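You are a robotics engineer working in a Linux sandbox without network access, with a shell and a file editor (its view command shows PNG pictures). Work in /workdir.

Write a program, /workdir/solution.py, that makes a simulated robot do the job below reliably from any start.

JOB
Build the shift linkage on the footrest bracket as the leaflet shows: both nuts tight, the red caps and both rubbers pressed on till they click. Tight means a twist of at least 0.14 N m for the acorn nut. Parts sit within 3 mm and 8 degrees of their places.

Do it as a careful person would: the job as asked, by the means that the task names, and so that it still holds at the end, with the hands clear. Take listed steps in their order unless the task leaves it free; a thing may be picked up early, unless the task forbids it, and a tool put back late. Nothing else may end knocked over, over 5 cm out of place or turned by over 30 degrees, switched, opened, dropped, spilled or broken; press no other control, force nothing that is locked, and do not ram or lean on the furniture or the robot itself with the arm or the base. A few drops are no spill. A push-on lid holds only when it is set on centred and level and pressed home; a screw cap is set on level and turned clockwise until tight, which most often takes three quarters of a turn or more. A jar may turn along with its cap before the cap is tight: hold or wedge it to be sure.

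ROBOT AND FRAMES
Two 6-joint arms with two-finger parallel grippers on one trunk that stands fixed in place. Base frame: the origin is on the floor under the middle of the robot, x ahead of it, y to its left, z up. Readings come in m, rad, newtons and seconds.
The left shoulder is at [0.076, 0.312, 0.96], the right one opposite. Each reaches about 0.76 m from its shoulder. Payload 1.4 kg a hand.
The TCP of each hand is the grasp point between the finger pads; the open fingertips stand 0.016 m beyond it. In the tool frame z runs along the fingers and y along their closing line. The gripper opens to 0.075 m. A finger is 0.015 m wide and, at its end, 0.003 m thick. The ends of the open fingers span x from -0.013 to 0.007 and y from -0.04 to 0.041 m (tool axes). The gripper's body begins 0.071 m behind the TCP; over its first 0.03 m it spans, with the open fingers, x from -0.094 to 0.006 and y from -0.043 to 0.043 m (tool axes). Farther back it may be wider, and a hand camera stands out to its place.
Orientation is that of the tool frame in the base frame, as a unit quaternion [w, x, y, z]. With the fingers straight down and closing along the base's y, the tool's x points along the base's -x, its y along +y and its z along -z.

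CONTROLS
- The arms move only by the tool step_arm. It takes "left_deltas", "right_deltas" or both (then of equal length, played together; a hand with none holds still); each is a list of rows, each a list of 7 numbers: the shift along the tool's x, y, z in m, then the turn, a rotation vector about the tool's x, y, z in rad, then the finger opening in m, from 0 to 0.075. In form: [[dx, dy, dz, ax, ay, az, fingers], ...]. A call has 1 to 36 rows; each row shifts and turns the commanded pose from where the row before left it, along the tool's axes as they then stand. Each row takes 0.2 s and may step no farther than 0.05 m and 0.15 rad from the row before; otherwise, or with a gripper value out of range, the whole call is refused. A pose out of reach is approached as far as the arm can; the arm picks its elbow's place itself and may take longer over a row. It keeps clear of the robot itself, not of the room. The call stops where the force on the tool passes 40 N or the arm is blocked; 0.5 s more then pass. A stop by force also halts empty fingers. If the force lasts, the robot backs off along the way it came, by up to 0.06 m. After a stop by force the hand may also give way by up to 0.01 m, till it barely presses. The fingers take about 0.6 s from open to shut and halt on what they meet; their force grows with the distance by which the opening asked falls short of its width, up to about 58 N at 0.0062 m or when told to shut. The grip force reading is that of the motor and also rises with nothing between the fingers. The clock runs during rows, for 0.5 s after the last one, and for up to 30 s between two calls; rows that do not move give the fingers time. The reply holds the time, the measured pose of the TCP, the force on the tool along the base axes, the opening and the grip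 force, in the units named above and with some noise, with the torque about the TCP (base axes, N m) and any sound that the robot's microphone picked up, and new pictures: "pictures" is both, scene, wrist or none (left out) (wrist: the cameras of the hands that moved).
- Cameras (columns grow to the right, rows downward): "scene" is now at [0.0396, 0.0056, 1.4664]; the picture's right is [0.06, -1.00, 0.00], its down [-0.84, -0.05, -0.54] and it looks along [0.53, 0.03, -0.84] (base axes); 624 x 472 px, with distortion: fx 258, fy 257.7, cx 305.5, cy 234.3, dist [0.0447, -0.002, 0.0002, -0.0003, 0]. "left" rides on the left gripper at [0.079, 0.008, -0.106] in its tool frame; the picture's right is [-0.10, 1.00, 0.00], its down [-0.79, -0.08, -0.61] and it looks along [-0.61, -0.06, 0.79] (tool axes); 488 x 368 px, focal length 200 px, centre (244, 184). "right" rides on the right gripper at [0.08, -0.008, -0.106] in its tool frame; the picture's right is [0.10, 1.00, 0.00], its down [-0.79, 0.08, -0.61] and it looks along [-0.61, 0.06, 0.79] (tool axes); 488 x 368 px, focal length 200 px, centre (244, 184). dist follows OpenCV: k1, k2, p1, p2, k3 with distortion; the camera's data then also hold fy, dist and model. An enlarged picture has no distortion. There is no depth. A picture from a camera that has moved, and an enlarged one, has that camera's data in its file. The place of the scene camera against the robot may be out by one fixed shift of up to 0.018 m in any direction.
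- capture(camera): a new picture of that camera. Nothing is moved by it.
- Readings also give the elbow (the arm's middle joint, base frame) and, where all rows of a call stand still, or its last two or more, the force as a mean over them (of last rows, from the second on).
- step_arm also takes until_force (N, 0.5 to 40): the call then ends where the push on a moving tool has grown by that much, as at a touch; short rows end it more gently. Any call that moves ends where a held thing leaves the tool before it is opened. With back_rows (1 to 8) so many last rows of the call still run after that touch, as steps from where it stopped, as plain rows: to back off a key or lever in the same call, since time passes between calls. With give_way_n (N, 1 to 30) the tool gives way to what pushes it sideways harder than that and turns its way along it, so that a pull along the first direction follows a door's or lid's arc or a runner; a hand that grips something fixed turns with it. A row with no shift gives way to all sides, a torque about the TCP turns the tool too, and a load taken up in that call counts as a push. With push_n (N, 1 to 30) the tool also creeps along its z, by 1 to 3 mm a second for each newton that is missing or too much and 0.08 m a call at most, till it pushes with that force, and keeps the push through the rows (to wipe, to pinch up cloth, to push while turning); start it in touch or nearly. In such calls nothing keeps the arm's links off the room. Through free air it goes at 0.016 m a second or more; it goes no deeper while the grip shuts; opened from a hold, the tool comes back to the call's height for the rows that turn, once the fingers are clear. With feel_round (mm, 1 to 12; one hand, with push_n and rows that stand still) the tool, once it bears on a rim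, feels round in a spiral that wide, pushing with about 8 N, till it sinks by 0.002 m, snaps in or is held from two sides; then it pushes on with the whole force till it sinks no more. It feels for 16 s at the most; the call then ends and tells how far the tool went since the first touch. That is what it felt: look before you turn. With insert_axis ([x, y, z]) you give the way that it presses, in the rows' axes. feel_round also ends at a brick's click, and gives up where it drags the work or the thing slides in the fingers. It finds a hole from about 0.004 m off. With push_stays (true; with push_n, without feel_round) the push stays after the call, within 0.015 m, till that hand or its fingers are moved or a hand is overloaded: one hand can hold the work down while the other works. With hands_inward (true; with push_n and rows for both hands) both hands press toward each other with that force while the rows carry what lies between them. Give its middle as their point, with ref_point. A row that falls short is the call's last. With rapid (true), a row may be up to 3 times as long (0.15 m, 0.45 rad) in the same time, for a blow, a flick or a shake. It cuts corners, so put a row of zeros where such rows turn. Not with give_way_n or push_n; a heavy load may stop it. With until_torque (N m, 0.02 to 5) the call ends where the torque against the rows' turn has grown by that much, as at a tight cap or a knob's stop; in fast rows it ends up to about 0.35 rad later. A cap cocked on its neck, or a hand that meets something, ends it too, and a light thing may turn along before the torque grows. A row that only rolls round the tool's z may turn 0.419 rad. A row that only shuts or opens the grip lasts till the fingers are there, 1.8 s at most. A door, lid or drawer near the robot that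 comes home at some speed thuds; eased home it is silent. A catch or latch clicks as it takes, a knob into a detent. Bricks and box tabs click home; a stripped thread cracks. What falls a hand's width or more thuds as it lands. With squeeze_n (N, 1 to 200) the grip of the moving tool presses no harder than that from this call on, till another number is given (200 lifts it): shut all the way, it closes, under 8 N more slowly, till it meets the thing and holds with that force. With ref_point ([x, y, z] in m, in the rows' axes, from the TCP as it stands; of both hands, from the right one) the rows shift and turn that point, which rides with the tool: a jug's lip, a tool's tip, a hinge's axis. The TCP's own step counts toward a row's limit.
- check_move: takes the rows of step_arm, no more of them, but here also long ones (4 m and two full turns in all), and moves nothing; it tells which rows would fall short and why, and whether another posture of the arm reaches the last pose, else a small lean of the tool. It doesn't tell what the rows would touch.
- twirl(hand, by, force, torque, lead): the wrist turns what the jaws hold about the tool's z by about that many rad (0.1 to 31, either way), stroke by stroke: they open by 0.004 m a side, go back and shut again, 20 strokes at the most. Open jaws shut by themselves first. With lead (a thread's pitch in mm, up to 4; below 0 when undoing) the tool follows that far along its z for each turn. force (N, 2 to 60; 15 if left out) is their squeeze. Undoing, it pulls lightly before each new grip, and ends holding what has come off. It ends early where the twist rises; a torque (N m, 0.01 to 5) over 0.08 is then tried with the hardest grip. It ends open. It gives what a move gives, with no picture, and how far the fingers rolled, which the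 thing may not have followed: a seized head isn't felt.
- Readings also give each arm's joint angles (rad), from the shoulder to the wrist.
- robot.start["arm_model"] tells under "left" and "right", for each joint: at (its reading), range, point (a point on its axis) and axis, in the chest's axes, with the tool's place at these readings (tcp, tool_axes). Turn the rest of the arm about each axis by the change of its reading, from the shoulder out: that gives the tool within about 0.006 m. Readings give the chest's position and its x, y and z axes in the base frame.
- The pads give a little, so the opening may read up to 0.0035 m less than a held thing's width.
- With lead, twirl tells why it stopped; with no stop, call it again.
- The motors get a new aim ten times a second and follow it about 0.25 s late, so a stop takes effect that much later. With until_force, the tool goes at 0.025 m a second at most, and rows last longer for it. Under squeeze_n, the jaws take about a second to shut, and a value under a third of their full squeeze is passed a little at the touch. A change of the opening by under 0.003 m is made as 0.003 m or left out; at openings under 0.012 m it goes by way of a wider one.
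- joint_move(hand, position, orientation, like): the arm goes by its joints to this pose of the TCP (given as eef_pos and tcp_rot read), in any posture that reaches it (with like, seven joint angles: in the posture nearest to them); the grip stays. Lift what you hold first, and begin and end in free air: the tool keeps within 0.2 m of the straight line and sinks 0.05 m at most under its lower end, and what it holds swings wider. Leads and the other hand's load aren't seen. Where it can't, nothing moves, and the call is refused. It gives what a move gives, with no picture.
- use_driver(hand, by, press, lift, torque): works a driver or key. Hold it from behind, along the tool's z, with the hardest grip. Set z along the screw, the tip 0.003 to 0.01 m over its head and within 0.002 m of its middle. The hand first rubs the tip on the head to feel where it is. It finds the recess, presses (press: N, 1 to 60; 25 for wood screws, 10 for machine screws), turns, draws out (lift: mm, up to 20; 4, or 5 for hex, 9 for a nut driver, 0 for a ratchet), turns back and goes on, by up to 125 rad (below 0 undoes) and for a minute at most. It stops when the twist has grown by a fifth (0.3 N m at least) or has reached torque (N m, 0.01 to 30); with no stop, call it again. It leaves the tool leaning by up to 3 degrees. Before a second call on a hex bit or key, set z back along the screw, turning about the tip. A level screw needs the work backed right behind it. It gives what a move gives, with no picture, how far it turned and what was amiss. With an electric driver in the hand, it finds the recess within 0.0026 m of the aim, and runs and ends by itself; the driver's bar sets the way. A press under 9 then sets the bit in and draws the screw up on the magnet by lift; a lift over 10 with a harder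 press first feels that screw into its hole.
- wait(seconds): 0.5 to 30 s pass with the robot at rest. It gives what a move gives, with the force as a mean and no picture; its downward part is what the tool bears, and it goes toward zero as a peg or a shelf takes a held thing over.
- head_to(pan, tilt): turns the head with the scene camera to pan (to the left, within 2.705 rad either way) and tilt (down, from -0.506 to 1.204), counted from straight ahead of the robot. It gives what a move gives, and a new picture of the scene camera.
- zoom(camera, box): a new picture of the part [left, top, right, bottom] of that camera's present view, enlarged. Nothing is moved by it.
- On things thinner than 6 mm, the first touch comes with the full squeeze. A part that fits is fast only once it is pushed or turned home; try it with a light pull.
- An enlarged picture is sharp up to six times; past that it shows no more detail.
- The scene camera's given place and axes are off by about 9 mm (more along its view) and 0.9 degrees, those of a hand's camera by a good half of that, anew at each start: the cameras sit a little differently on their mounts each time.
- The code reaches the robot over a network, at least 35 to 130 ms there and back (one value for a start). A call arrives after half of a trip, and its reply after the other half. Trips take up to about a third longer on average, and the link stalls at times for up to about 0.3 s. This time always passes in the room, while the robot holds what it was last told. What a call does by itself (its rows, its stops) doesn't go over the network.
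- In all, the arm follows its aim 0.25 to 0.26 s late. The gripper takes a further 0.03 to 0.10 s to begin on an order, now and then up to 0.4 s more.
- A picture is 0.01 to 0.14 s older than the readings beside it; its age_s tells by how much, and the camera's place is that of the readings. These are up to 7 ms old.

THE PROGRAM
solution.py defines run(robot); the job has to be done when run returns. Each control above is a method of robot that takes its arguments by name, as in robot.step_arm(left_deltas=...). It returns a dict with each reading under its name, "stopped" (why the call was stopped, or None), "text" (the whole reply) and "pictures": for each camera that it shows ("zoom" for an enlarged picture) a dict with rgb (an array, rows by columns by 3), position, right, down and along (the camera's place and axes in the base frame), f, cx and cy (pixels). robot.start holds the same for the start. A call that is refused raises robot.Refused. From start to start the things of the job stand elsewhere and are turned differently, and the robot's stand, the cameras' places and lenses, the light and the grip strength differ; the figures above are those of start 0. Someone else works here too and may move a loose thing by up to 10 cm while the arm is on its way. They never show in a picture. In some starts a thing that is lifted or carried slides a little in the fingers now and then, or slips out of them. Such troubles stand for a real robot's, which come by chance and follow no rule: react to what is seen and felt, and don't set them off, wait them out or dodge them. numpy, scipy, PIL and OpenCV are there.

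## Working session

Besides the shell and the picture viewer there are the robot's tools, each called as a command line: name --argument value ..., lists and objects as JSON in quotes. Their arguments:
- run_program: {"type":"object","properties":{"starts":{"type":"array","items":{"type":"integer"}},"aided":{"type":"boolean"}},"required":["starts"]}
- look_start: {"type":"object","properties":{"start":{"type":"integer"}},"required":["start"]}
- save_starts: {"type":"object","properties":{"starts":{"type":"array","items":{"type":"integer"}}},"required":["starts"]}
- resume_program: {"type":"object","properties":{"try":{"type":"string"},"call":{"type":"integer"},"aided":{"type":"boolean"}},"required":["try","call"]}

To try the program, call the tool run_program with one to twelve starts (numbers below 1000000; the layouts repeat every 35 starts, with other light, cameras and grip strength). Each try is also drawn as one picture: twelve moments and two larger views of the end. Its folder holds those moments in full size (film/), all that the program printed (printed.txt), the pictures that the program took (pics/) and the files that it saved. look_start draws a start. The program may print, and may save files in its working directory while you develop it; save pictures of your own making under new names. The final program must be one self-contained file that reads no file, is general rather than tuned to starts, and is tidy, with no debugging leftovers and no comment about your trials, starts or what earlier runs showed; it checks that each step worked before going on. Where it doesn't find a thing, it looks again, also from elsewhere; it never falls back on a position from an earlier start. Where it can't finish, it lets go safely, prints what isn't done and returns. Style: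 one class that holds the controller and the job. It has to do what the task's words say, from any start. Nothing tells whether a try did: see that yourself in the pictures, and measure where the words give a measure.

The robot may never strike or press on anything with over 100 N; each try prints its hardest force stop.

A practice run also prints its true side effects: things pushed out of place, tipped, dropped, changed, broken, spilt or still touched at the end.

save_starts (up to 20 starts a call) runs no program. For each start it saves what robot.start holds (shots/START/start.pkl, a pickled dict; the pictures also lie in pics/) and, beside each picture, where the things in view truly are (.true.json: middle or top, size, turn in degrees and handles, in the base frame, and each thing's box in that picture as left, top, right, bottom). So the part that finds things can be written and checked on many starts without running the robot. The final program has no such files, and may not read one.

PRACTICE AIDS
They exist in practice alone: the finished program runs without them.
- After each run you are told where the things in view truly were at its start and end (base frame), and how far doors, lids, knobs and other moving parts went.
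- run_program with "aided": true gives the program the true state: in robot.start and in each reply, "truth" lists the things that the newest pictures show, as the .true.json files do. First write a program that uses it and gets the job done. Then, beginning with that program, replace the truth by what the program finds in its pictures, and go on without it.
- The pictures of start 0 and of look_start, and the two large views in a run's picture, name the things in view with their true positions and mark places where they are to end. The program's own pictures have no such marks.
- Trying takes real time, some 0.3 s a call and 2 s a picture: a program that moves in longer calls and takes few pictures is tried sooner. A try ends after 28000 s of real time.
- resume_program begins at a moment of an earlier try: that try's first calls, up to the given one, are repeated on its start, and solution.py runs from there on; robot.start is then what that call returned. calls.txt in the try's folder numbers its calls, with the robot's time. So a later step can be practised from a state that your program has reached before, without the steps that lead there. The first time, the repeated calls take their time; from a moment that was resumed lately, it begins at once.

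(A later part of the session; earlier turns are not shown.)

View /workdir/tmp/a.png

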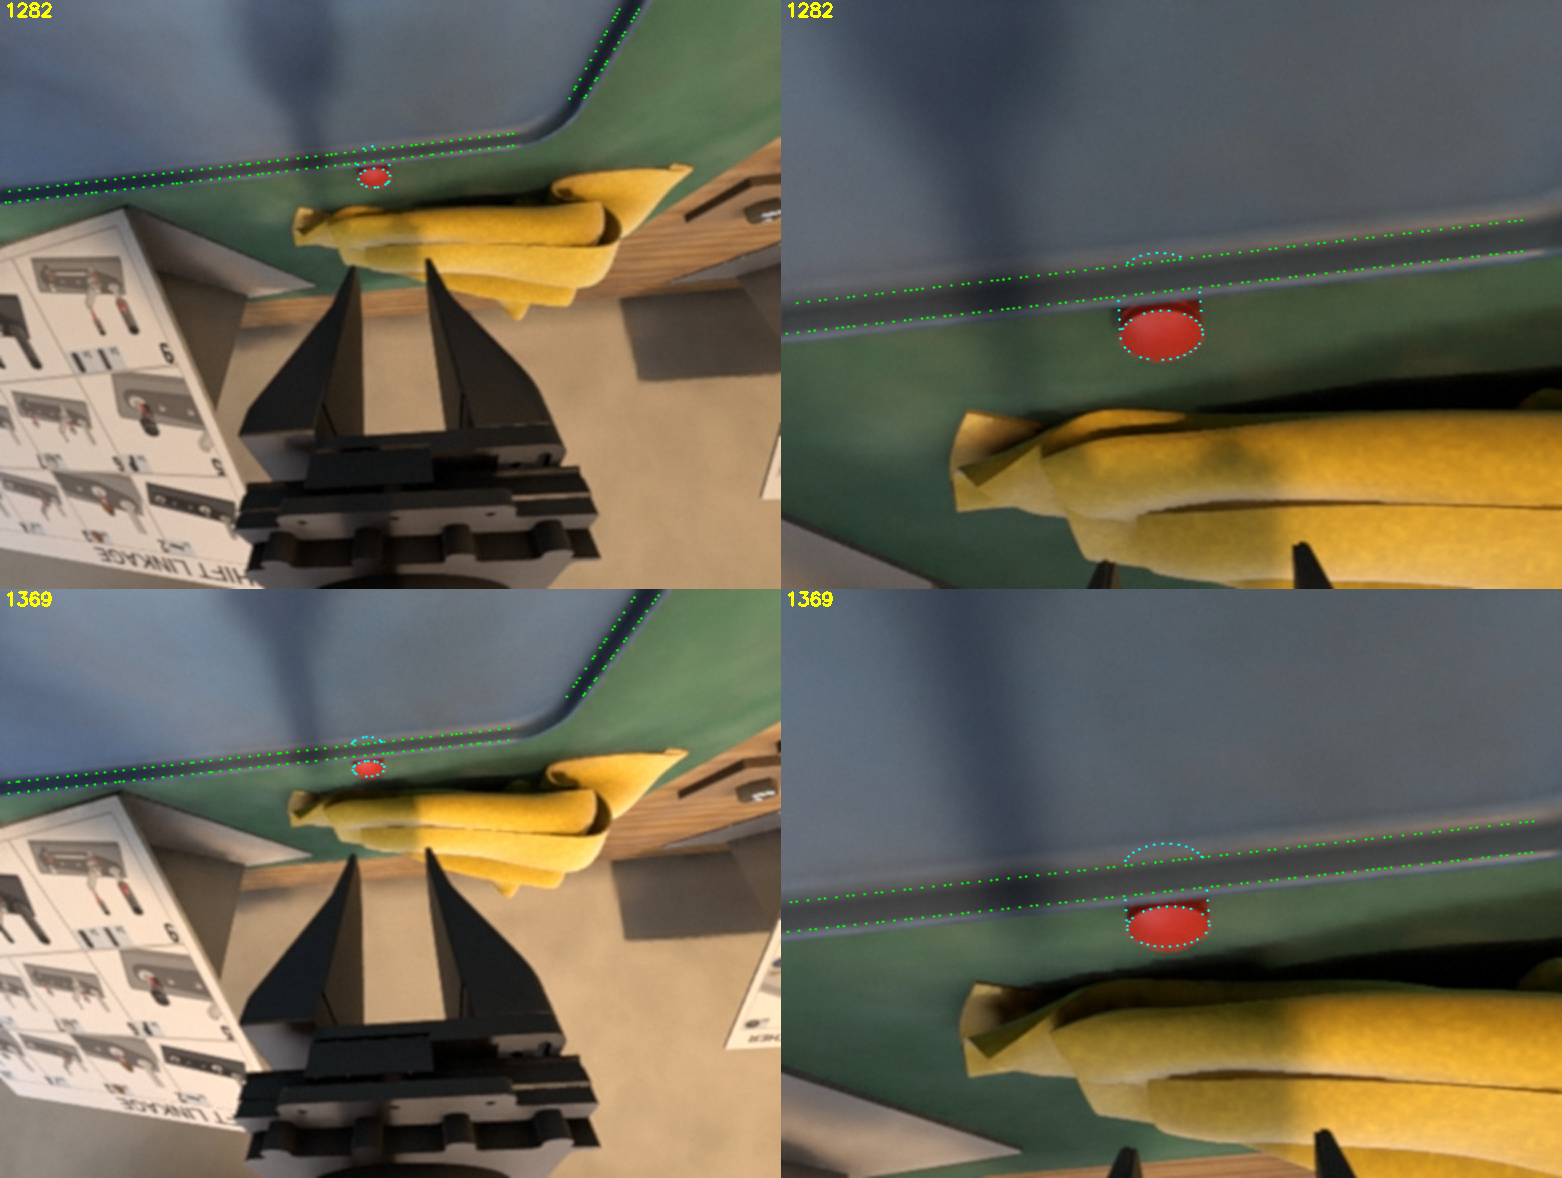

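```bash
cd /workdir; awk '$1>=587 && $1<=722' runs/042_start6/log.txt | grep "look\|PICK\|SAID\|squeeze\|PLACE" | sed 's/built[ 0-9.]*lv [-0-9.]*//; s/T \[[^]]*\] w/w/; s/ d \[[^]]*\]//' | cut -c1-190 | awk 'NR<3||NR>8' | head -40; awk '$1>=995 && $1<=1025' runs/042_start6/log.txt | grep -v CHECKP | sed 's/built[ 0-9.]*lv [-0-9.]*//; s/cmd//' | cut -c1-200
```

```text
 587 PICK nut right cost 0.62 direct from [-54.5 -348.8 -4.0] z [1.0 -1.4 -9.8] x [-5.5 8.2 -1.7] place z [0.9 1.5 -9.8] x [-4.9 -8.5 -1.7] open 34
 590     look sc 0.64/430 aim 0.0  nut 0.49 at [-58.5 -346.5 -4.1] 3.9
 613     look sc 0.58/423 aim -4.2  nut 0.41 at [-60.8 -346.0 -4.2] 1.8
 618     look sc 0.57/412 aim 1.0  nut 0.46 at [-60.2 -345.6 -4.3] 8.9
 625     look sc 0.56/403 aim 0.4  nut 0.33 at [-65.5 -343.4 -4.2] 4.6
 633     look sc 0.60/420 aim -4.7  nut 0.32 at [-64.0 -344.9 -4.2] -2.1
 636     look sc 0.57/409 aim -4.6  nut 0.42 at [-60.3 -345.5 -4.2] 9.2
 637 step r 3 cmd [0.0 0.0 0.0] at [-69.4 -337.9 17.5] F [0.1 -4.9 0.6] w 0.0/41 {'squeeze_n': 30}  
 639 SAID shaft nut: the fingers did not shut on the nut
 648 PICK nut right cost 0.8 direct from [-54.7 -354.0 -4.2] z [0.6 -1.6 -9.8] x [-3.2 9.3 -1.7] place z [1.5 0.9 -9.8] x [-8.5 -4.9 -1.7] open 34
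 651     look sc 0.72/405 aim 0.0  nut 0.61 at [-56.9 -352.2 -4.2] -21.5
 655     look sc 0.66/413 aim -2.0  nut 0.59 at [-57.1 -352.1 -4.3] -24.0
 658     look sc 0.58/407 aim -3.9  nut 0.64 at [-57.0 -354.0 -4.4] -20.8
 661     look sc 0.67/403 aim -4.0  nut 0.67 at [-56.7 -352.2 -4.5] -20.8
 665     look sc 0.45/417 aim 0.4  nut 0.45 at [-57.5 -352.9 -4.5] -22.7
 668     look sc 0.53/410 aim -0.7  nut 0.63 at [-57.4 -352.3 -4.6] -20.9
 672     look sc 0.59/418 aim -0.8  nut 0.61 at [-57.2 -352.4 -4.7] -21.9
 676     look sc 0.50/420 aim -0.1  nut 0.63 at [-57.7 -352.5 -4.7] -21.7
 677 step r 3 cmd [0.0 0.0 0.0] at [-58.8 -350.9 16.9] F [0.2 -0.4 0.4] w 18.1/32 {'squeeze_n': 30}  
 679     look sc 0.53/416 aim -1.1  nut 0.62 at [-58.3 -352.6 -4.7] -21.3
 682     look sc 0.60/406 aim -7.7  held 0.48 slid [0.3 0.1 0.4 0.2 1.1 0.2] at [-61.0 -352.0 12.7] tilt [1.2 -1.1] yaw -21.8 TRUE [-59.0 -352.0 24.0] t1 y39.0
 682 PLACE shaft nut
 685     look sc 0.76/1524 aim 0.0  held 0.74 slid [-0.1 -0.2 -0.0 0.2 0.1 0.5] at [-2.3 -102.7 85.4] tilt [-1.0 0.1] yaw 89.6 TRUE [-1.0 -101.0 91.0] t1 y150.0
 689     look sc 0.84/1390 aim 1.9  held 0.72 slid [-1.3 -0.2 1.7 0.9 -5.5 -0.6] at [-4.7 -100.2 56.8] tilt [-5.6 -2.4] yaw 91.2 TRUE [-5.0 -100.0 65.0] t6 y152.0
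 689 SAID shaft nut: the right arm cannot reach that far
 692     look sc 0.66/415 aim 0.0  held 0.66 slid [-1.3 -0.2 1.7 0.9 -5.5 -0.6] at [-56.3 -350.5 19.4] tilt [0.1 5.4] yaw -10.5 TRUE [-54.0 -349.0 31.0] t5 y50.0
 696     look sc 0.72/407 aim 3.5  held 0.58 slid [-1.3 -0.0 2.1 1.7 -5.9 0.3] at [-55.1 -354.8 5.7] tilt [0.3 0.7] yaw -12.2 TRUE [-53.0 -354.0 19.0] t1 y49.0
 699     look sc 0.70/411 aim 2.9  held 0.60 slid [-1.3 -0.0 2.1 1.7 -5.9 0.3] at [-55.0 -355.0 5.6] tilt [0.1 0.5] yaw -11.8 TRUE [-53.0 -354.0 19.0] t1 y50.0
 705     look sc 0.69/412 aim 2.9  held 0.56 slid [-1.3 -0.0 2.1 1.7 -5.9 0.3] at [-55.5 -355.1 -4.1] tilt [0.3 -0.0] yaw -11.6 TRUE [-53.0 -354.0 10.0] t1 y50.0
 708     look sc 0.67/410 aim 2.6  held 0.59 slid [-1.3 -0.0 2.1 1.7 -5.9 0.3] at [-54.3 -354.5 -3.5] tilt [0.1 -0.3] yaw -11.1 TRUE [-52.0 -353.0 11.0] t2 y50.0
 720 PICK nut right cost 0.79 direct from [-52.5 -353.9 -2.8] z [0.6 -1.6 -9.8] x [-3.3 9.3 -1.7] place z [1.2 1.2 -9.8] x [-7.0 -7.0 -1.7] open 34
 995 step r 1  [-0.0 -0.5 -1.7] at [-6.8 -102.9 75.1] F [1.1 0.9 -0.6] T [-0.02  0.03 -0.03] w 30.4/0   
 996 step r 10  [0.4 3.0 -0.1] at [-7.9 -101.3 71.1] F [-5.4 -1.3 0.7] T [ 0.03 -0.1   0.01] w 18.3/17 {'until_torque': 0.14, 'squeeze_n': 20}  
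 997 step r 10  [2.3 -0.7 -0.1] at [-7.1 -102.6 73.3] F [-2.9 -1.5 0.2] T [ 0.02  0.01 -0.02] w 30.4/0   
 998 step r 10  [0.9 2.9 0.0] at [-7.5 -101.3 72.8] F [-4.4 -2.7 0.6] T [ 0.04 -0.11  0.04] w 18.3/16 {'until_torque': 0.14, 'squeeze_n': 20}  
 999 step r 10  [1.9 -0.5 -0.1] at [-7.1 -102.2 73.2] F [0.8 -0.5 0.1] T [ 0.02 -0.03 -0.02] w 30.2/0   
1000 step r 10  [1.4 2.5 -0.0] at [-7.7 -100.1 72.5] F [1.3 0.8 0.3] T [-0.01  0.03  0.05] w 18.3/17 {'until_torque': 0.14, 'squeeze_n': 20}  
1001 step r 10  [1.5 -1.8 -0.1] at [-5.9 -101.6 72.7] F [1.9 1.0 -0.1] T [-0.01 -0.03  0.  ] w 30.4/0   
1003     look sc 0.82/1378 d [0.3 -0.9 -0.2 -0.0 0.0 0.1] aim 0.2 
1004 step r 1  [-1.2 -0.5 0.4] at [-6.8 -103.1 73.2] F [-0.5 -0.2 0.2] T [-0.02 -0.01  0.  ] w 30.4/0   
1005 step r 10  [0.2 3.3 -0.0] at [-7.3 -99.9 73.1] F [0.2 -0.2 -0.1] T [ 0.01 -0.03  0.02] w 18.1/16 {'until_torque': 0.14, 'squeeze_n': 20}  
1006 step r 10  [1.0 -1.8 -0.1] at [-9.9 -101.2 71.0] F [-3.7 -1.8 -1.1] T [ 0.   -0.03 -0.04] w 30.1/0   
1007 step r 1  [1.6 -1.2 1.2] at [-7.8 -100.9 76.8] F [-4.0 -2.0 1.2] T [ 0.02 -0.01 -0.04] w 30.1/0   
1008 step r 1  [0.1 -1.5 -3.9] at [-7.2 -101.7 75.3] F [0.7 0.4 0.1] T [0.   0.03 0.03] w 30.1/0   
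1009 step r 1  [-0.2 -1.0 -1.6] at [-8.4 -102.8 71.9] F [-5.1 -2.4 -0.6] T [ 0.01  0.   -0.02] w 30.1/0   
1010 step r 10  [2.3 3.6 -0.2] at [-9.7 -100.7 67.0] F [0.1 -0.3 2.2] T [0.02 0.01 0.06] w 18.6/16 {'until_torque': 0.14, 'squeeze_n': 20}  
1011 step r 10  [3.6 -2.1 -0.1] at [-7.2 -104.5 65.3] F [-1.9 -0.1 -0.6] T [-0.05 -0.01  0.01] w 29.5/0   
1012 step r 1  [-0.2 0.9 7.4] at [-7.8 -104.3 72.1] F [-1.7 -0.2 -0.6] T [-0.01 -0.01 -0.02] w 29.5/0   
1013 step r 10  [0.8 4.8 0.1] at [-9.7 -98.9 75.5] F [4.0 1.5 0.3] T [0.01 0.03 0.03] w 16.7/16 {'until_torque': 0.14, 'squeeze_n': 20}  
1014 step r 10  [2.7 -3.9 -0.1] at [-8.3 -104.9 73.7] F [-3.6 -0.6 -0.3] T [ 0.01 -0.02 -0.03] w 29.7/0   
1015 step r 10  [0.8 5.7 0.0] at [-12.3 -94.3 79.2] F [-3.9 -2.6 0.8] T [ 0.04 -0.04  0.04] w 0.0/18 {'until_torque': 0.14, 'squeeze_n': 20}  
1015 SAID shaft nut: the nut has slipped out of the fingers
1016 step r 32  [-319.5 -422.2 168.9] at [-291.9 -531.3 253.4] F [0.7 -0.7 0.4] T [ 0.02  0.01 -0.02] w 0.0/18   
1024 SURVEY rod 1.06 cap 1.82 cap 1.68 peg 1.74 t0.08 toe 1.60 t0.53 nut 0.90(298mm)
1024 TRUTH bus[-5.0 40.0 34.0]t0 lev[9.0 30.0 54.0]t1 was[-5.0 40.0 43.0]t0 arm[-24.0 -99.0 42.0]t0 nut[-5.0 40.0 54.0]t0 nut[-5.0 -100.0 54.0]t0
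1024 SAID shaft nut: no grip brings the nut to its place
```

```bash
cd /workdir; ls; ls runs | tail -20; wc -l src/*; cat src/a_geom.py src/b_shape.py src/c_parts.py
```

```text
__pycache__
dev
mont.py
pics
runs
shots
solution.py
src
start0
tmp
035_start1
036_start1
037_start7
038_start1
039_start1
040_start1
041_start0
041_start2
041_start3
041_start5
042_start10
042_start11
042_start2
042_start4
042_start5
042_start6
042_start8
042_start9
old0
old1
  152 src/a_geom.py
  106 src/b_shape.py
  222 src/c_parts.py
  152 src/d_vision.py
  252 src/e_find.py
   81 src/f_arm.py
  185 src/g_plan.py
   47 src/h_steps.py
  618 src/i_ctrl.py
 1815 total
"""Builds the shift linkage on the footrest bracket with two arms and three cameras.

Lengths are in mm and angles in rad. Poses are 4 x 4 matrices in the work frame, which has its
origin on the tray floor under the middle of the bracket, y along the bracket and z up.
"""
import re
from itertools import product
from types import SimpleNamespace as Record

import cv2
import numpy as np
from scipy.spatial.transform import Rotation

DEG = np.pi / 180
EX, EY, EZ = np.eye(3)
EYE = np.eye(4)
HANDS = ("left", "right")


# ---------------------------------------------------------------- rigid motions

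def unit(v):
    return v / np.maximum(np.linalg.norm(v, axis=-1, keepdims=True), 1e-12)


def rot(vector):
    vector = np.array(vector, float)
    return Rotation.from_rotvec(vector.reshape(-1, 3)).as_matrix().reshape(*vector.shape, 3)


def rotvec(R):
    return Rotation.from_matrix(np.array(R).reshape(-1, 3, 3)).as_rotvec().reshape(R.shape[:-1])


def pose(p=(0, 0, 0), R=np.eye(3)):
    p = np.asarray(p, float)
    T = np.zeros((*np.broadcast_shapes(p.shape[:-1], R.shape[:-2]), 4, 4))
    T[..., :3, :3], T[..., :3, 3], T[..., 3, 3] = R, p, 1
    return T


def turn(axis, angle):
    return pose(R=rot(np.multiply.outer(angle, axis)))


def inv(T):
    R = np.swapaxes(T[..., :3, :3], -1, -2)
    return pose(-(R @ T[..., :3, 3:])[..., 0], R)


def apply(T, points):
    points = np.asarray(points, float)
    shift = T[..., :3, 3] if points.ndim == 1 else T[..., None, :3, 3]
    return points @ np.swapaxes(T[..., :3, :3], -1, -2) + shift


def nudged(T, step):
    """T shifted, and turned about its own origin, by a step along the outer axes."""
    return pose(T[..., :3, 3] + step[..., :3], rot(step[..., 3:]) @ T[..., :3, :3])


def gap(A, B):
    """The step that nudges A into B."""
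    R = B[..., :3, :3] @ np.swapaxes(A[..., :3, :3], -1, -2)
    return np.concatenate([B[..., :3, 3] - A[..., :3, 3], rotvec(R)], -1)


def raised(T, height):
    return pose(np.multiply.outer(height, EZ)) @ T


def wrap(angle, period=2 * np.pi):
    return (angle + period / 2) % period - period / 2


def angle_about(axis, a, b):
    def dot(u, v):
        return (u * v).sum(-1)
    return np.arctan2(dot(np.cross(a, b), axis), dot(a, b) - dot(a, axis) * dot(b, axis))


def heading(T):
    return np.arctan2(T[..., 1, 0], T[..., 0, 0])


def downward(yaw, lean=0.0):
    """Fingers down with the camera on the side opposite yaw; they lean toward yaw by lean."""
    return turn(EZ, yaw) @ turn(EY, np.pi - np.asarray(lean))


# ---------------------------------------------------------------- arm kinematics

def make_chain(model, chest):
    used = [0, 1, 3, 4, 5, 6]
    points = (np.array(model["point"])[used] + chest) * 1000
    axes = unit(np.array(model["axis"])[used])
    axes[2] = axes[3] = axes[1]
    tool = pose((np.array(model["tcp"]) + chest) * 1000,
                Rotation.from_matrix(np.transpose(model["tool_axes"])).as_matrix())
    wrist = points[5] + axes[5] * ((points[4] - points[5]) @ axes[5])
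    return Record(at=np.array(model["at"])[used], limits=np.array(model["range"])[used],
                  points=points, axes=axes, tool=tool, wrist=wrist)


def forward(chain, q):
    """Tool poses and Jacobians for joint angles."""
    T, axes, points = EYE, [], []
    for axis, point, angle in zip(chain.axes, chain.points, np.moveaxis(q - chain.at, -1, 0)):
        T = T @ pose(point) @ turn(axis, angle) @ pose(-point)
        axes.append(T[..., :3, :3] @ axis)
        points.append(apply(T, point))
    T = T @ chain.tool
    columns = [np.concatenate([np.cross(a, T[..., :3, 3] - p), a], -1) for a, p in zip(axes, points)]
    return T, np.stack(columns, -1)


def backward(chain, T):
    """Joint angles for tool poses; the elbow's is NaN where the arm is too short."""
    p, a = chain.points, chain.axes
    out = unit(np.cross(a[1], EZ))
    out *= np.sign(out @ (chain.wrist - p[0]))
    up = np.cross(a[1], out)

    def flat(v):
        return v @ out + 1j * (v @ up)

    M = T @ inv(chain.tool)
    swing = angle_about(a[0], out, apply(M, chain.wrist) - p[0])
    M = pose(p[0]) @ turn(a[0], -swing) @ pose(-p[0]) @ M
    roll_axis = M[..., :3, :3] @ a[5]
    bend_axis = unit(np.cross(a[1], roll_axis)) * np.sign(np.cross(a[1], a[5]) @ a[4])
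    pitch = np.angle(flat(bend_axis) / flat(a[4]))
    reach = flat(apply(M, chain.wrist) - p[1]) - flat(chain.wrist - p[3]) * np.exp(1j * pitch)
    upper, fore = flat(p[2] - p[1]), flat(p[3] - p[2])
    with np.errstate(invalid="ignore"):
        fold = np.arccos((abs(reach) ** 2 - abs(upper) ** 2 - abs(fore) ** 2) / (2 * abs(upper * fore)))
    elbow = fold * np.sign(np.angle(fore / upper)) - np.angle(fore / upper)
    shoulder = np.angle(reach) - np.angle(upper + fore * np.exp(1j * elbow))
    R = rot(np.multiply.outer(pitch, a[1]))
    bend = angle_about(bend_axis, R @ a[5], roll_axis)
    roll = angle_about(roll_axis, bend_axis, M[..., :3, :3] @ a[4])
    q = chain.at + np.stack([swing, shoulder, elbow, pitch - shoulder - elbow, bend, roll], -1)
    middle = chain.limits.mean(1)
    return middle + wrap(q - middle)


def joint_room(chain, q):
    """How far the nearest joint is from its limit."""
    room = np.minimum(q - chain.limits[:, 0], chain.limits[:, 1] - q)
    return np.nan_to_num(room, nan=-1.0).min(-1)


# ---------------------------------------------------------------- shapes

def circle(radius, at=(0, 0), corners=32, span=(0, 360)):
    angles = np.linspace(*span, corners, endpoint=span != (0, 360)) * DEG
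    return np.c_[np.cos(angles), np.sin(angles)] * radius + at


def rectangle(length, width, at=(0, 0), radius=0):
    corners = np.array([[1, 1], [-1, 1], [-1, -1], [1, -1]]) * [length / 2 - radius, width / 2 - radius]
    if not radius:
        return corners + at
    return np.vstack([circle(radius, c + at, 6, (90 * k, 90 * k + 90)) for k, c in enumerate(corners)])


def solid(outline, low, high, top=None, at=EYE, rims="lh", bore=False, sides=True):
    """A convex outline drawn up from low to high. rims names the ends that show as edges."""
    count = len(outline)
    A = np.c_[outline, np.full(count, low)]
    B = np.c_[outline if top is None else top, np.full(count, high)]
    A2, B2, up = np.roll(A, -1, 0), np.roll(B, -1, 0), np.tile(EZ, (count, 1))
    normals = unit(np.cross(A2 - A + B2 - B, B - A))
    before = np.roll(normals, 1, 0)
    edges = [np.zeros((0, 13))]
    if "l" in rims:
        edges.append(np.c_[A, A2, -up if bore else normals, -up, np.zeros(count)])
    if "h" in rims:
        edges.append(np.c_[B, B2, up if bore else normals, up, np.zeros(count)])
    if sides and not bore:
        edges.append(np.c_[A, B, normals, before, (normals * before).sum(1) > 0.85])
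    edges, R = np.vstack(edges), at[:3, :3]
    faces = np.vstack([normals, -EZ, EZ]) @ R.T
    corners = apply(at, np.vstack([A, B]))
    middle = corners.mean(0)
    return Record(
        edges=np.c_[apply(at, edges[:, :3]), apply(at, edges[:, 3:6]),
                    edges[:, 6:9] @ R.T, edges[:, 9:12] @ R.T, edges[:, 12]],
        faces=faces, offsets=(faces * apply(at, np.vstack([A, A[0], B[0]]))).sum(1), bore=bore,
        corners=corners, middle=middle, radius=np.linalg.norm(corners - middle, axis=1).max())


def cylinder(radius, low, high, centre=(0, 0), top=None, corners=32, **options):
    top = None if top is None else circle(top, centre, corners)
    return solid(circle(radius, centre, corners), low, high, top, **options)


def dome(radius, low, high, centre=(0, 0), tiers=5):
    """Half an ellipsoid; the seams between its tiers show only where they lie on its outline."""
    angles = np.linspace(0, 1.45, tiers + 1)
    radii, levels = radius * np.cos(angles), low + (high - low) * np.sin(angles)
    solids = [cylinder(radii[k], *levels[k:k + 2], centre, radii[k + 1], 24, rims="h") for k in range(tiers)]
    for lower, upper in zip(solids, solids[1:] + solids[-1:]):
        lower.edges[:24, 9:12], lower.edges[:24, 12] = upper.faces[:24], 1
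    return solids


def stud(radius, low, high, centre, chamfer):
    return [cylinder(radius, low, high - chamfer, centre, corners=20, rims=""),
            cylinder(radius, high - chamfer, high, centre, radius - chamfer, 20, rims="h")]


def bar(length, half_width, height, direction):
    outline = np.vstack([[12, -half_width], circle(half_width, (length, 0), 9, (-90, 90)), [12, half_width]])
    return solid(outline, 0, height, at=turn(EZ, direction))


def make_shape(solids, like=None):
    """Solids together with points along their edges."""
    edges = np.vstack([s.edges for s in solids])
    owner = np.concatenate([np.full(len(s.edges), k) for k, s in enumerate(solids)])
    counts = np.maximum(1, np.linalg.norm(edges[:, 3:6] - edges[:, :3], axis=1).round()).astype(int)
    index = np.repeat(np.arange(len(edges)), counts)
    share = np.concatenate([(np.arange(n) + 0.5) / n for n in counts])
    if like is not None:
        index, share = like.index, like.share
    edges, owner = edges[index], owner[index]
    points = edges[:, :3] + (edges[:, 3:6] - edges[:, :3]) * share[:, None]
    keep = np.ones(len(points), bool)
    for k, s in enumerate(solids):
        if not s.bore and like is None:
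            depth = points @ s.faces.T - s.offsets
            buried = (depth < 0.05).all(1) & ((depth > -0.3).sum(1) <= 1)
            keep &= ~(buried & (owner != k) & ~np.array([o.bore for o in solids])[owner])
    edges = edges[keep]
    return Record(solids=[s for s in solids if not s.bore], points=points[keep], index=index[keep], share=share[keep],
                  along=unit(edges[:, 3:6] - edges[:, :3]), normals=(edges[:, 6:9], edges[:, 9:12]),
                  smooth=edges[:, 12] > 0)


def hidden(shape, eye, points, slack=0.15):
    """Which points the shape covers, seen from eye; a negative slack widens the shape."""
    rays = points - eye
    lengths = (rays * rays).sum(1)
    covered = np.zeros(len(points), bool)
    for s in shape.solids:
        share = np.clip(rays @ (s.middle - eye) / lengths, 0, 1)
        miss = eye + share[:, None] * rays - s.middle
        near = np.flatnonzero(((miss * miss).sum(1) < (s.radius + 2) ** 2) & ~covered)
        if len(near):
            speed = rays[near] @ s.faces.T
            with np.errstate(all="ignore"):
                meet = (s.offsets - slack - s.faces @ eye) / speed
            enter = np.maximum(np.where(speed < 0, meet, 0).max(1), 0)
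            covered[near] = enter < np.minimum(np.where(speed >= 0, meet, 1).min(1), 1)
    return covered


# ---------------------------------------------------------------- the station, the parts, the hand

PIVOT, SHAFT, POST = (-5, 40), (-5, -100), (20, 100)
CRANK = 45
TOE = (75, -30)
TRAY = (-125, 175, -330, 330)
MAT_LEVEL = -4
PERCHES = {"rod": (120, -10, 16), "washer": (-75, 255, 14)}


def casting_outline(inset):
    return np.vstack([circle(21.31 - inset, SHAFT, 10, (181, 354)), circle(23.27 - inset, POST, 10, (-6, 148)),
                      [inset - 28.56, 44.49]])


def fixture_solids():
    return [
        solid(rectangle(109.41, 269.42), 1.57, 14),
        solid(casting_outline(0), 14, 21.52),
        solid(casting_outline(0), 21.52, 23.90, casting_outline(1.8), rims="", sides=False),
        *[cylinder(16.18, 23.90, 26, centre) for centre in (PIVOT, SHAFT, POST)],
        *[cylinder(7.02, 23.90, 27.06, (0, y), corners=6, rims="h", sides=False) for y in (-5, -55)],
        *stud(5.05, 26, 55.77, PIVOT, 0.98),
        solid(rectangle(12.12, 12.12, SHAFT), 26, 42.67, rims="h"),
        *stud(5.05, 42.67, 55.77, SHAFT, 0.98),
        *stud(8.85, 26, 106.57, POST, 1.90),
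        solid(rectangle(35.03, 169.97, (120, -10)), 1.57, 8),
        *[solid(rectangle(25.78, 19.76, (120, y)), 8, 16.05, rims="h") for y in (60, -80)],
        solid(rectangle(39.91, 39.91, (-75, 255)), 1.57, 8)]


def rim_solids():
    return [cylinder(2.33, -half, half, corners=12, rims="",
                     at=pose([25, 0, 5.02]) @ turn(EZ, yaw * DEG) @ pose([out, 0, 0]) @ turn(EX, np.pi / 2))
            for out, half, yaws in ((147.15, 310, (0, 180)), (327.17, 130, (90, 270))) for yaw in yaws]


def bushing_solids():
    return [cylinder(14, 0, 3.8), cylinder(8.95, 3.8, 15.8), cylinder(5.35, 0, 15.8, bore=True)]


def lever_solids():
    return [cylinder(17.9, 0, 11.9), cylinder(9.3, 0, 11.9, bore=True),
            bar(CRANK, 7.5, 11.5, np.pi), bar(np.hypot(*TOE), 7.5, 11.5, np.arctan2(*TOE[::-1])),
            *stud(3, 11.5, 27.7, (-CRANK, 0), 0.6), *stud(4.95, 11.5, 48, TOE, 1.3)]


def washer_solids():
    return [cylinder(13.9, 0, 2.9), cylinder(5.9, 0, 2.9, bore=True)]


def arm_solids():
    return [cylinder(15.95, 0, 18.5), solid(rectangle(12.5, 12.5), 0, 18.5, bore=True),
            bar(CRANK, 7.8, 15.5, np.pi), *stud(2.9, 15.5, 32.6, (-CRANK, 0), 0.6)]


def nut_solids():
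    return [cylinder(10.95, 0, 10.6, corners=6), cylinder(10.95, 10.6, 10.8, top=10.3, corners=6, rims="h", sides=False),
            *dome(9.15, 10.8, 18.9)]


def rod_solids():
    ends = [(0, 70), (0, -70)]
    return [*[cylinder(8.9, 0, 8, end) for end in ends], *[cylinder(3.4, 0, 8, end, bore=True) for end in ends],
            *[solid(rectangle(7.0, 16, (0, y)), 0.9, 7.1) for y in (54, -54)],
            cylinder(3.2, -46, 46, corners=16, at=pose([0, 0, 4]) @ turn(EX, np.pi / 2), rims="")]


def cap_solids():
    return [cylinder(7.5, 0, 11.7), cylinder(7.5, 11.7, 14, top=1, rims="")]


def rubber_solids(radius, core, bore, chamfer, ribs, neck, lip, length, crown):
    return [*[cylinder(radius, low, high, corners=24) for low, high in ribs],
            cylinder(chamfer, 0, ribs[0][0], top=radius, corners=24, rims="l"),
            cylinder(core, 1, neck, corners=24, rims=""), cylinder(bore, 0, 10, corners=24, rims="l", bore=True),
            cylinder(core, neck, lip, top=radius, corners=24, rims="h"),
            cylinder(radius, lip, length, top=crown, corners=24, rims="h")]


def peg_rubber_solids():
    ribs = [(1.7, 6.5)] + [(3.05 + 8.66 * k, 6.5 + 8.66 * k) for k in range(1, 9)]
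    return rubber_solids(16.95, 15.65, 10.4, 16.1, ribs, 80, 85.2, 87.3, 13.9)


def toe_rubber_solids():
    ribs = [(1.35 + 7.75 * k, 4.5 + 7.75 * k) for k in range(5)]
    return rubber_solids(11, 9.75, 6.4, 10, ribs, 39.4, 41.1, 43.1, 8.1)


FINGER_LAYERS = [  # z, then the back in x and the inner and outer face in y; the front is at x = 6
    (16, -4.74, 0, 2.37), (14, -6.67, 0, 3.05), (4, -16.16, 0, 4.84), (-8, -26.8, 0.63, 6.91),
    (-14, -32.2, 1.02, 8.7), (-22, -39.6, 1.52, 12.11), (-34, -50.12, 2.24, 17.15), (-44, -60.28, 2.86, 21.34)]


def finger_solids(side, opening=0):
    outlines = [np.array([[6, outer], [back, outer], [back, inner], [6, inner]])[::side] * [1, side]
                + [0, side * opening / 2] for _, back, inner, outer in FINGER_LAYERS]
    return [solid(outlines[k + 1], FINGER_LAYERS[k + 1][0], FINGER_LAYERS[k][0], outlines[k], rims="" if k else "h")
            for k in range(len(outlines) - 1)]


FIXTURES = make_shape(fixture_solids())
STATION = make_shape(fixture_solids() + rim_solids())
FINGERS = {side: make_shape(finger_solids(side)) for side in (1, -1)}
PALM = make_shape([solid(rectangle(100, 130, (-44, 0)), -200, -44)])


def hand_screens(opening):
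    return [(FINGERS[side], pose([0, side * opening / 2, 0]), -0.7) for side in (1, -1)] + [(PALM, EYE, -0.7)]


def box_points(low, high, spacing):
    axes = [np.linspace(a, b, int(np.ceil((b - a) / spacing)) + 1) for a, b in zip(low, high)]
    points = np.array(list(product(*axes)))
    return points[(np.isclose(points, low) | np.isclose(points, high)).any(1)]


BODY_POINTS = np.vstack([box_points((-100, -55, -100), (8, 55, -53), 24),
                         box_points((-80, -38, -240), (-8, 38, -120), 40),
                         apply(pose([79.5, 0, -106]) @ turn(EY, -0.66), box_points((-60, -21, -14), (13, 21, 13), 22))])


def finger_points():
    layers, points = np.array(FINGER_LAYERS)[::-1], []
    for z in (16, 11, 5, -2, -10, -19, -28, -37, -45):
        back, inner, outer = (np.interp(z, layers[:, 0], layers[:, k]) for k in (1, 2, 3))
        points += product(np.linspace(back, 6, int((6 - back) / (7 if z > -5 else 12)) + 2),
                          np.outer([-1, 1], [inner + 0.01, outer]).ravel(), [z])
    return np.array(points)


HAND_POINTS = np.vstack([finger_points(), BODY_POINTS])
HAND_MARGINS = np.digitize(-HAND_POINTS[:, 2], [5, 40])


def hand_points(opening):
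    outward = np.sign(HAND_POINTS[:, 1:2]) * (HAND_POINTS[:, 2:] > -50) * EY
    return HAND_POINTS + np.multiply.outer(opening, outward) / 2


def rest(width, tips, yaws=(0,), spots=((0, 0),), leans=(-20, -10, 0, 10, 20, 30, 38, 45), lying=EYE, rolls=(EYE,)):
    """A way in which a part stands or lies on level ground, with the grips that take it from there.

    Of the fingertips' heights and their spots, the earlier ones are preferred.
    """
    grips, costs = [], []
    for (i, tip), (j, spot), yaw, lean, roll in product(enumerate(tips), enumerate(spots), yaws, leans, rolls):
        fingers = roll @ pose([*spot, tip + 0.8 * bool(lean)]) @ downward(yaw * DEG, lean * DEG)
        grips.append(inv(lying) @ fingers @ pose([-0.5 - 7 * np.sin(lean * DEG), 0, -16]))
        costs.append(0.5 * i + 0.3 * j + 2 * (1 + fingers[2, 2]))
    return Record(pose=lying, widths=np.full(len(grips), width), grips=np.array(grips), costs=np.array(costs))


def joined(a, b):
    """One rest with the grips of two; those of the second are a last resort."""
    return Record(pose=a.pose, widths=np.r_[a.widths, b.widths], grips=np.vstack([a.grips, b.grips]),
                  costs=np.r_[a.costs, b.costs + 1.5])


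def on_side(axis_height, length):
    return pose([-length / 2, 0, axis_height]) @ turn(EY, np.pi / 2)


def both_ways(*yaws):
    return [yaw + half for yaw in yaws for half in (0, 180)]


ROUND = 24


def turns(count):
    return turn(EZ, np.arange(count) * 2 * np.pi / count)


def make_kind(solids, symmetry, squeeze, *rests):
    """A kind of part; grips in which the open hand would touch it are left out."""
    shape = make_shape(solids)
    for way in rests:
        way.lying = abs(way.pose[2, 2]) < 0.5
        way.turned = symmetry < ROUND or way.lying
        points = apply(way.grips, hand_points(way.widths + 10))
        free = np.all([(points @ s.faces.T - s.offsets > 2).any(-1)
                       | (np.linalg.norm(points - s.middle, axis=-1) > s.radius + 2) for s in shape.solids], (0, 2))
        way.grips, way.widths, way.costs = way.grips[free], way.widths[free], way.costs[free]
    return Record(shape=shape, symmetry=symmetry, squeeze=squeeze, rests=rests)


ROD_ROLLS = pose([0, 0, 4]) @ turn(EY, np.arange(-40, 41, 10) * DEG) @ pose([0, 0, -4])
KINDS = {
    "bushing": make_kind(bushing_solids(), ROUND, 30, rest(17.6, [8.5, 10.5, 6.5])),
    "lever": make_kind(lever_solids(), 1, 45, rest(35.7, [2.5, 5], both_ways(-40, -25, -10, 5, 20))),
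    "washer": make_kind(washer_solids(), ROUND, 25, rest(27.6, [-2.5, 0.5], leans=(-10, 0, 10, 20))),
    "arm": make_kind(arm_solids(), 1, 45, rest(31.7, [5, 9], both_ways(-40, -20, 0, 20, 40))),
    "nut": make_kind(nut_solids(), 6, 30, rest(19, [3.5, 6])),
    "rod": make_kind(rod_solids(), 2, 45, rest(6.2, [-2, 0.5], [-90], [(0, 0), (0, 18), (0, -18), (0, 34), (0, -34)],
                                               leans=(-10, 0, 10, 20, 30), rolls=ROD_ROLLS)),
    "cap": make_kind(cap_solids(), ROUND, 12, rest(14.9, [4, 6, 7.5])),
    "peg rubber": make_kind(peg_rubber_solids(), ROUND, 20,
                            rest(33, [4, 9, 12], both_ways(0), [(12, 0), (24, 0), (0, 0)], lying=on_side(16.3, 87)), rest(33, [58])),
    "toe rubber": make_kind(toe_rubber_solids(), ROUND, 15,
                            joined(rest(21, [2, 5], both_ways(0), [(3, 0), (9, 0)], lying=on_side(10.5, 43)),
                                   rest(43, [2, 6, 9], both_ways(90), lying=on_side(10.5, 43))), rest(21, [22])),
}


def make_part(kind, T, way=None):
    """A part; score and merit tell how well the hand's and the head's camera last saw it there."""
    return Record(kind=kind, shape=KINDS[kind].shape, pose=T, way=way, score=0.0, merit=0.0, trust=0.0,
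                  doubt=None, astray=None, fast=False)


def mouth(part, T):
    """Where the part's hole opens, in the tool frame that T leads to; of the rod's eyes, the one by the camera."""
    ends = [[0, 70, 4], [0, -70, 4]] if part.kind == "rod" else [[0, 0, 4]]
    return max(apply(T @ part.pose, ends), key=lambda point: point[0])


def ground_level(x, y):
    return 0 if TRAY[0] < x < TRAY[1] and TRAY[2] < y < TRAY[3] else MAT_LEVEL
```

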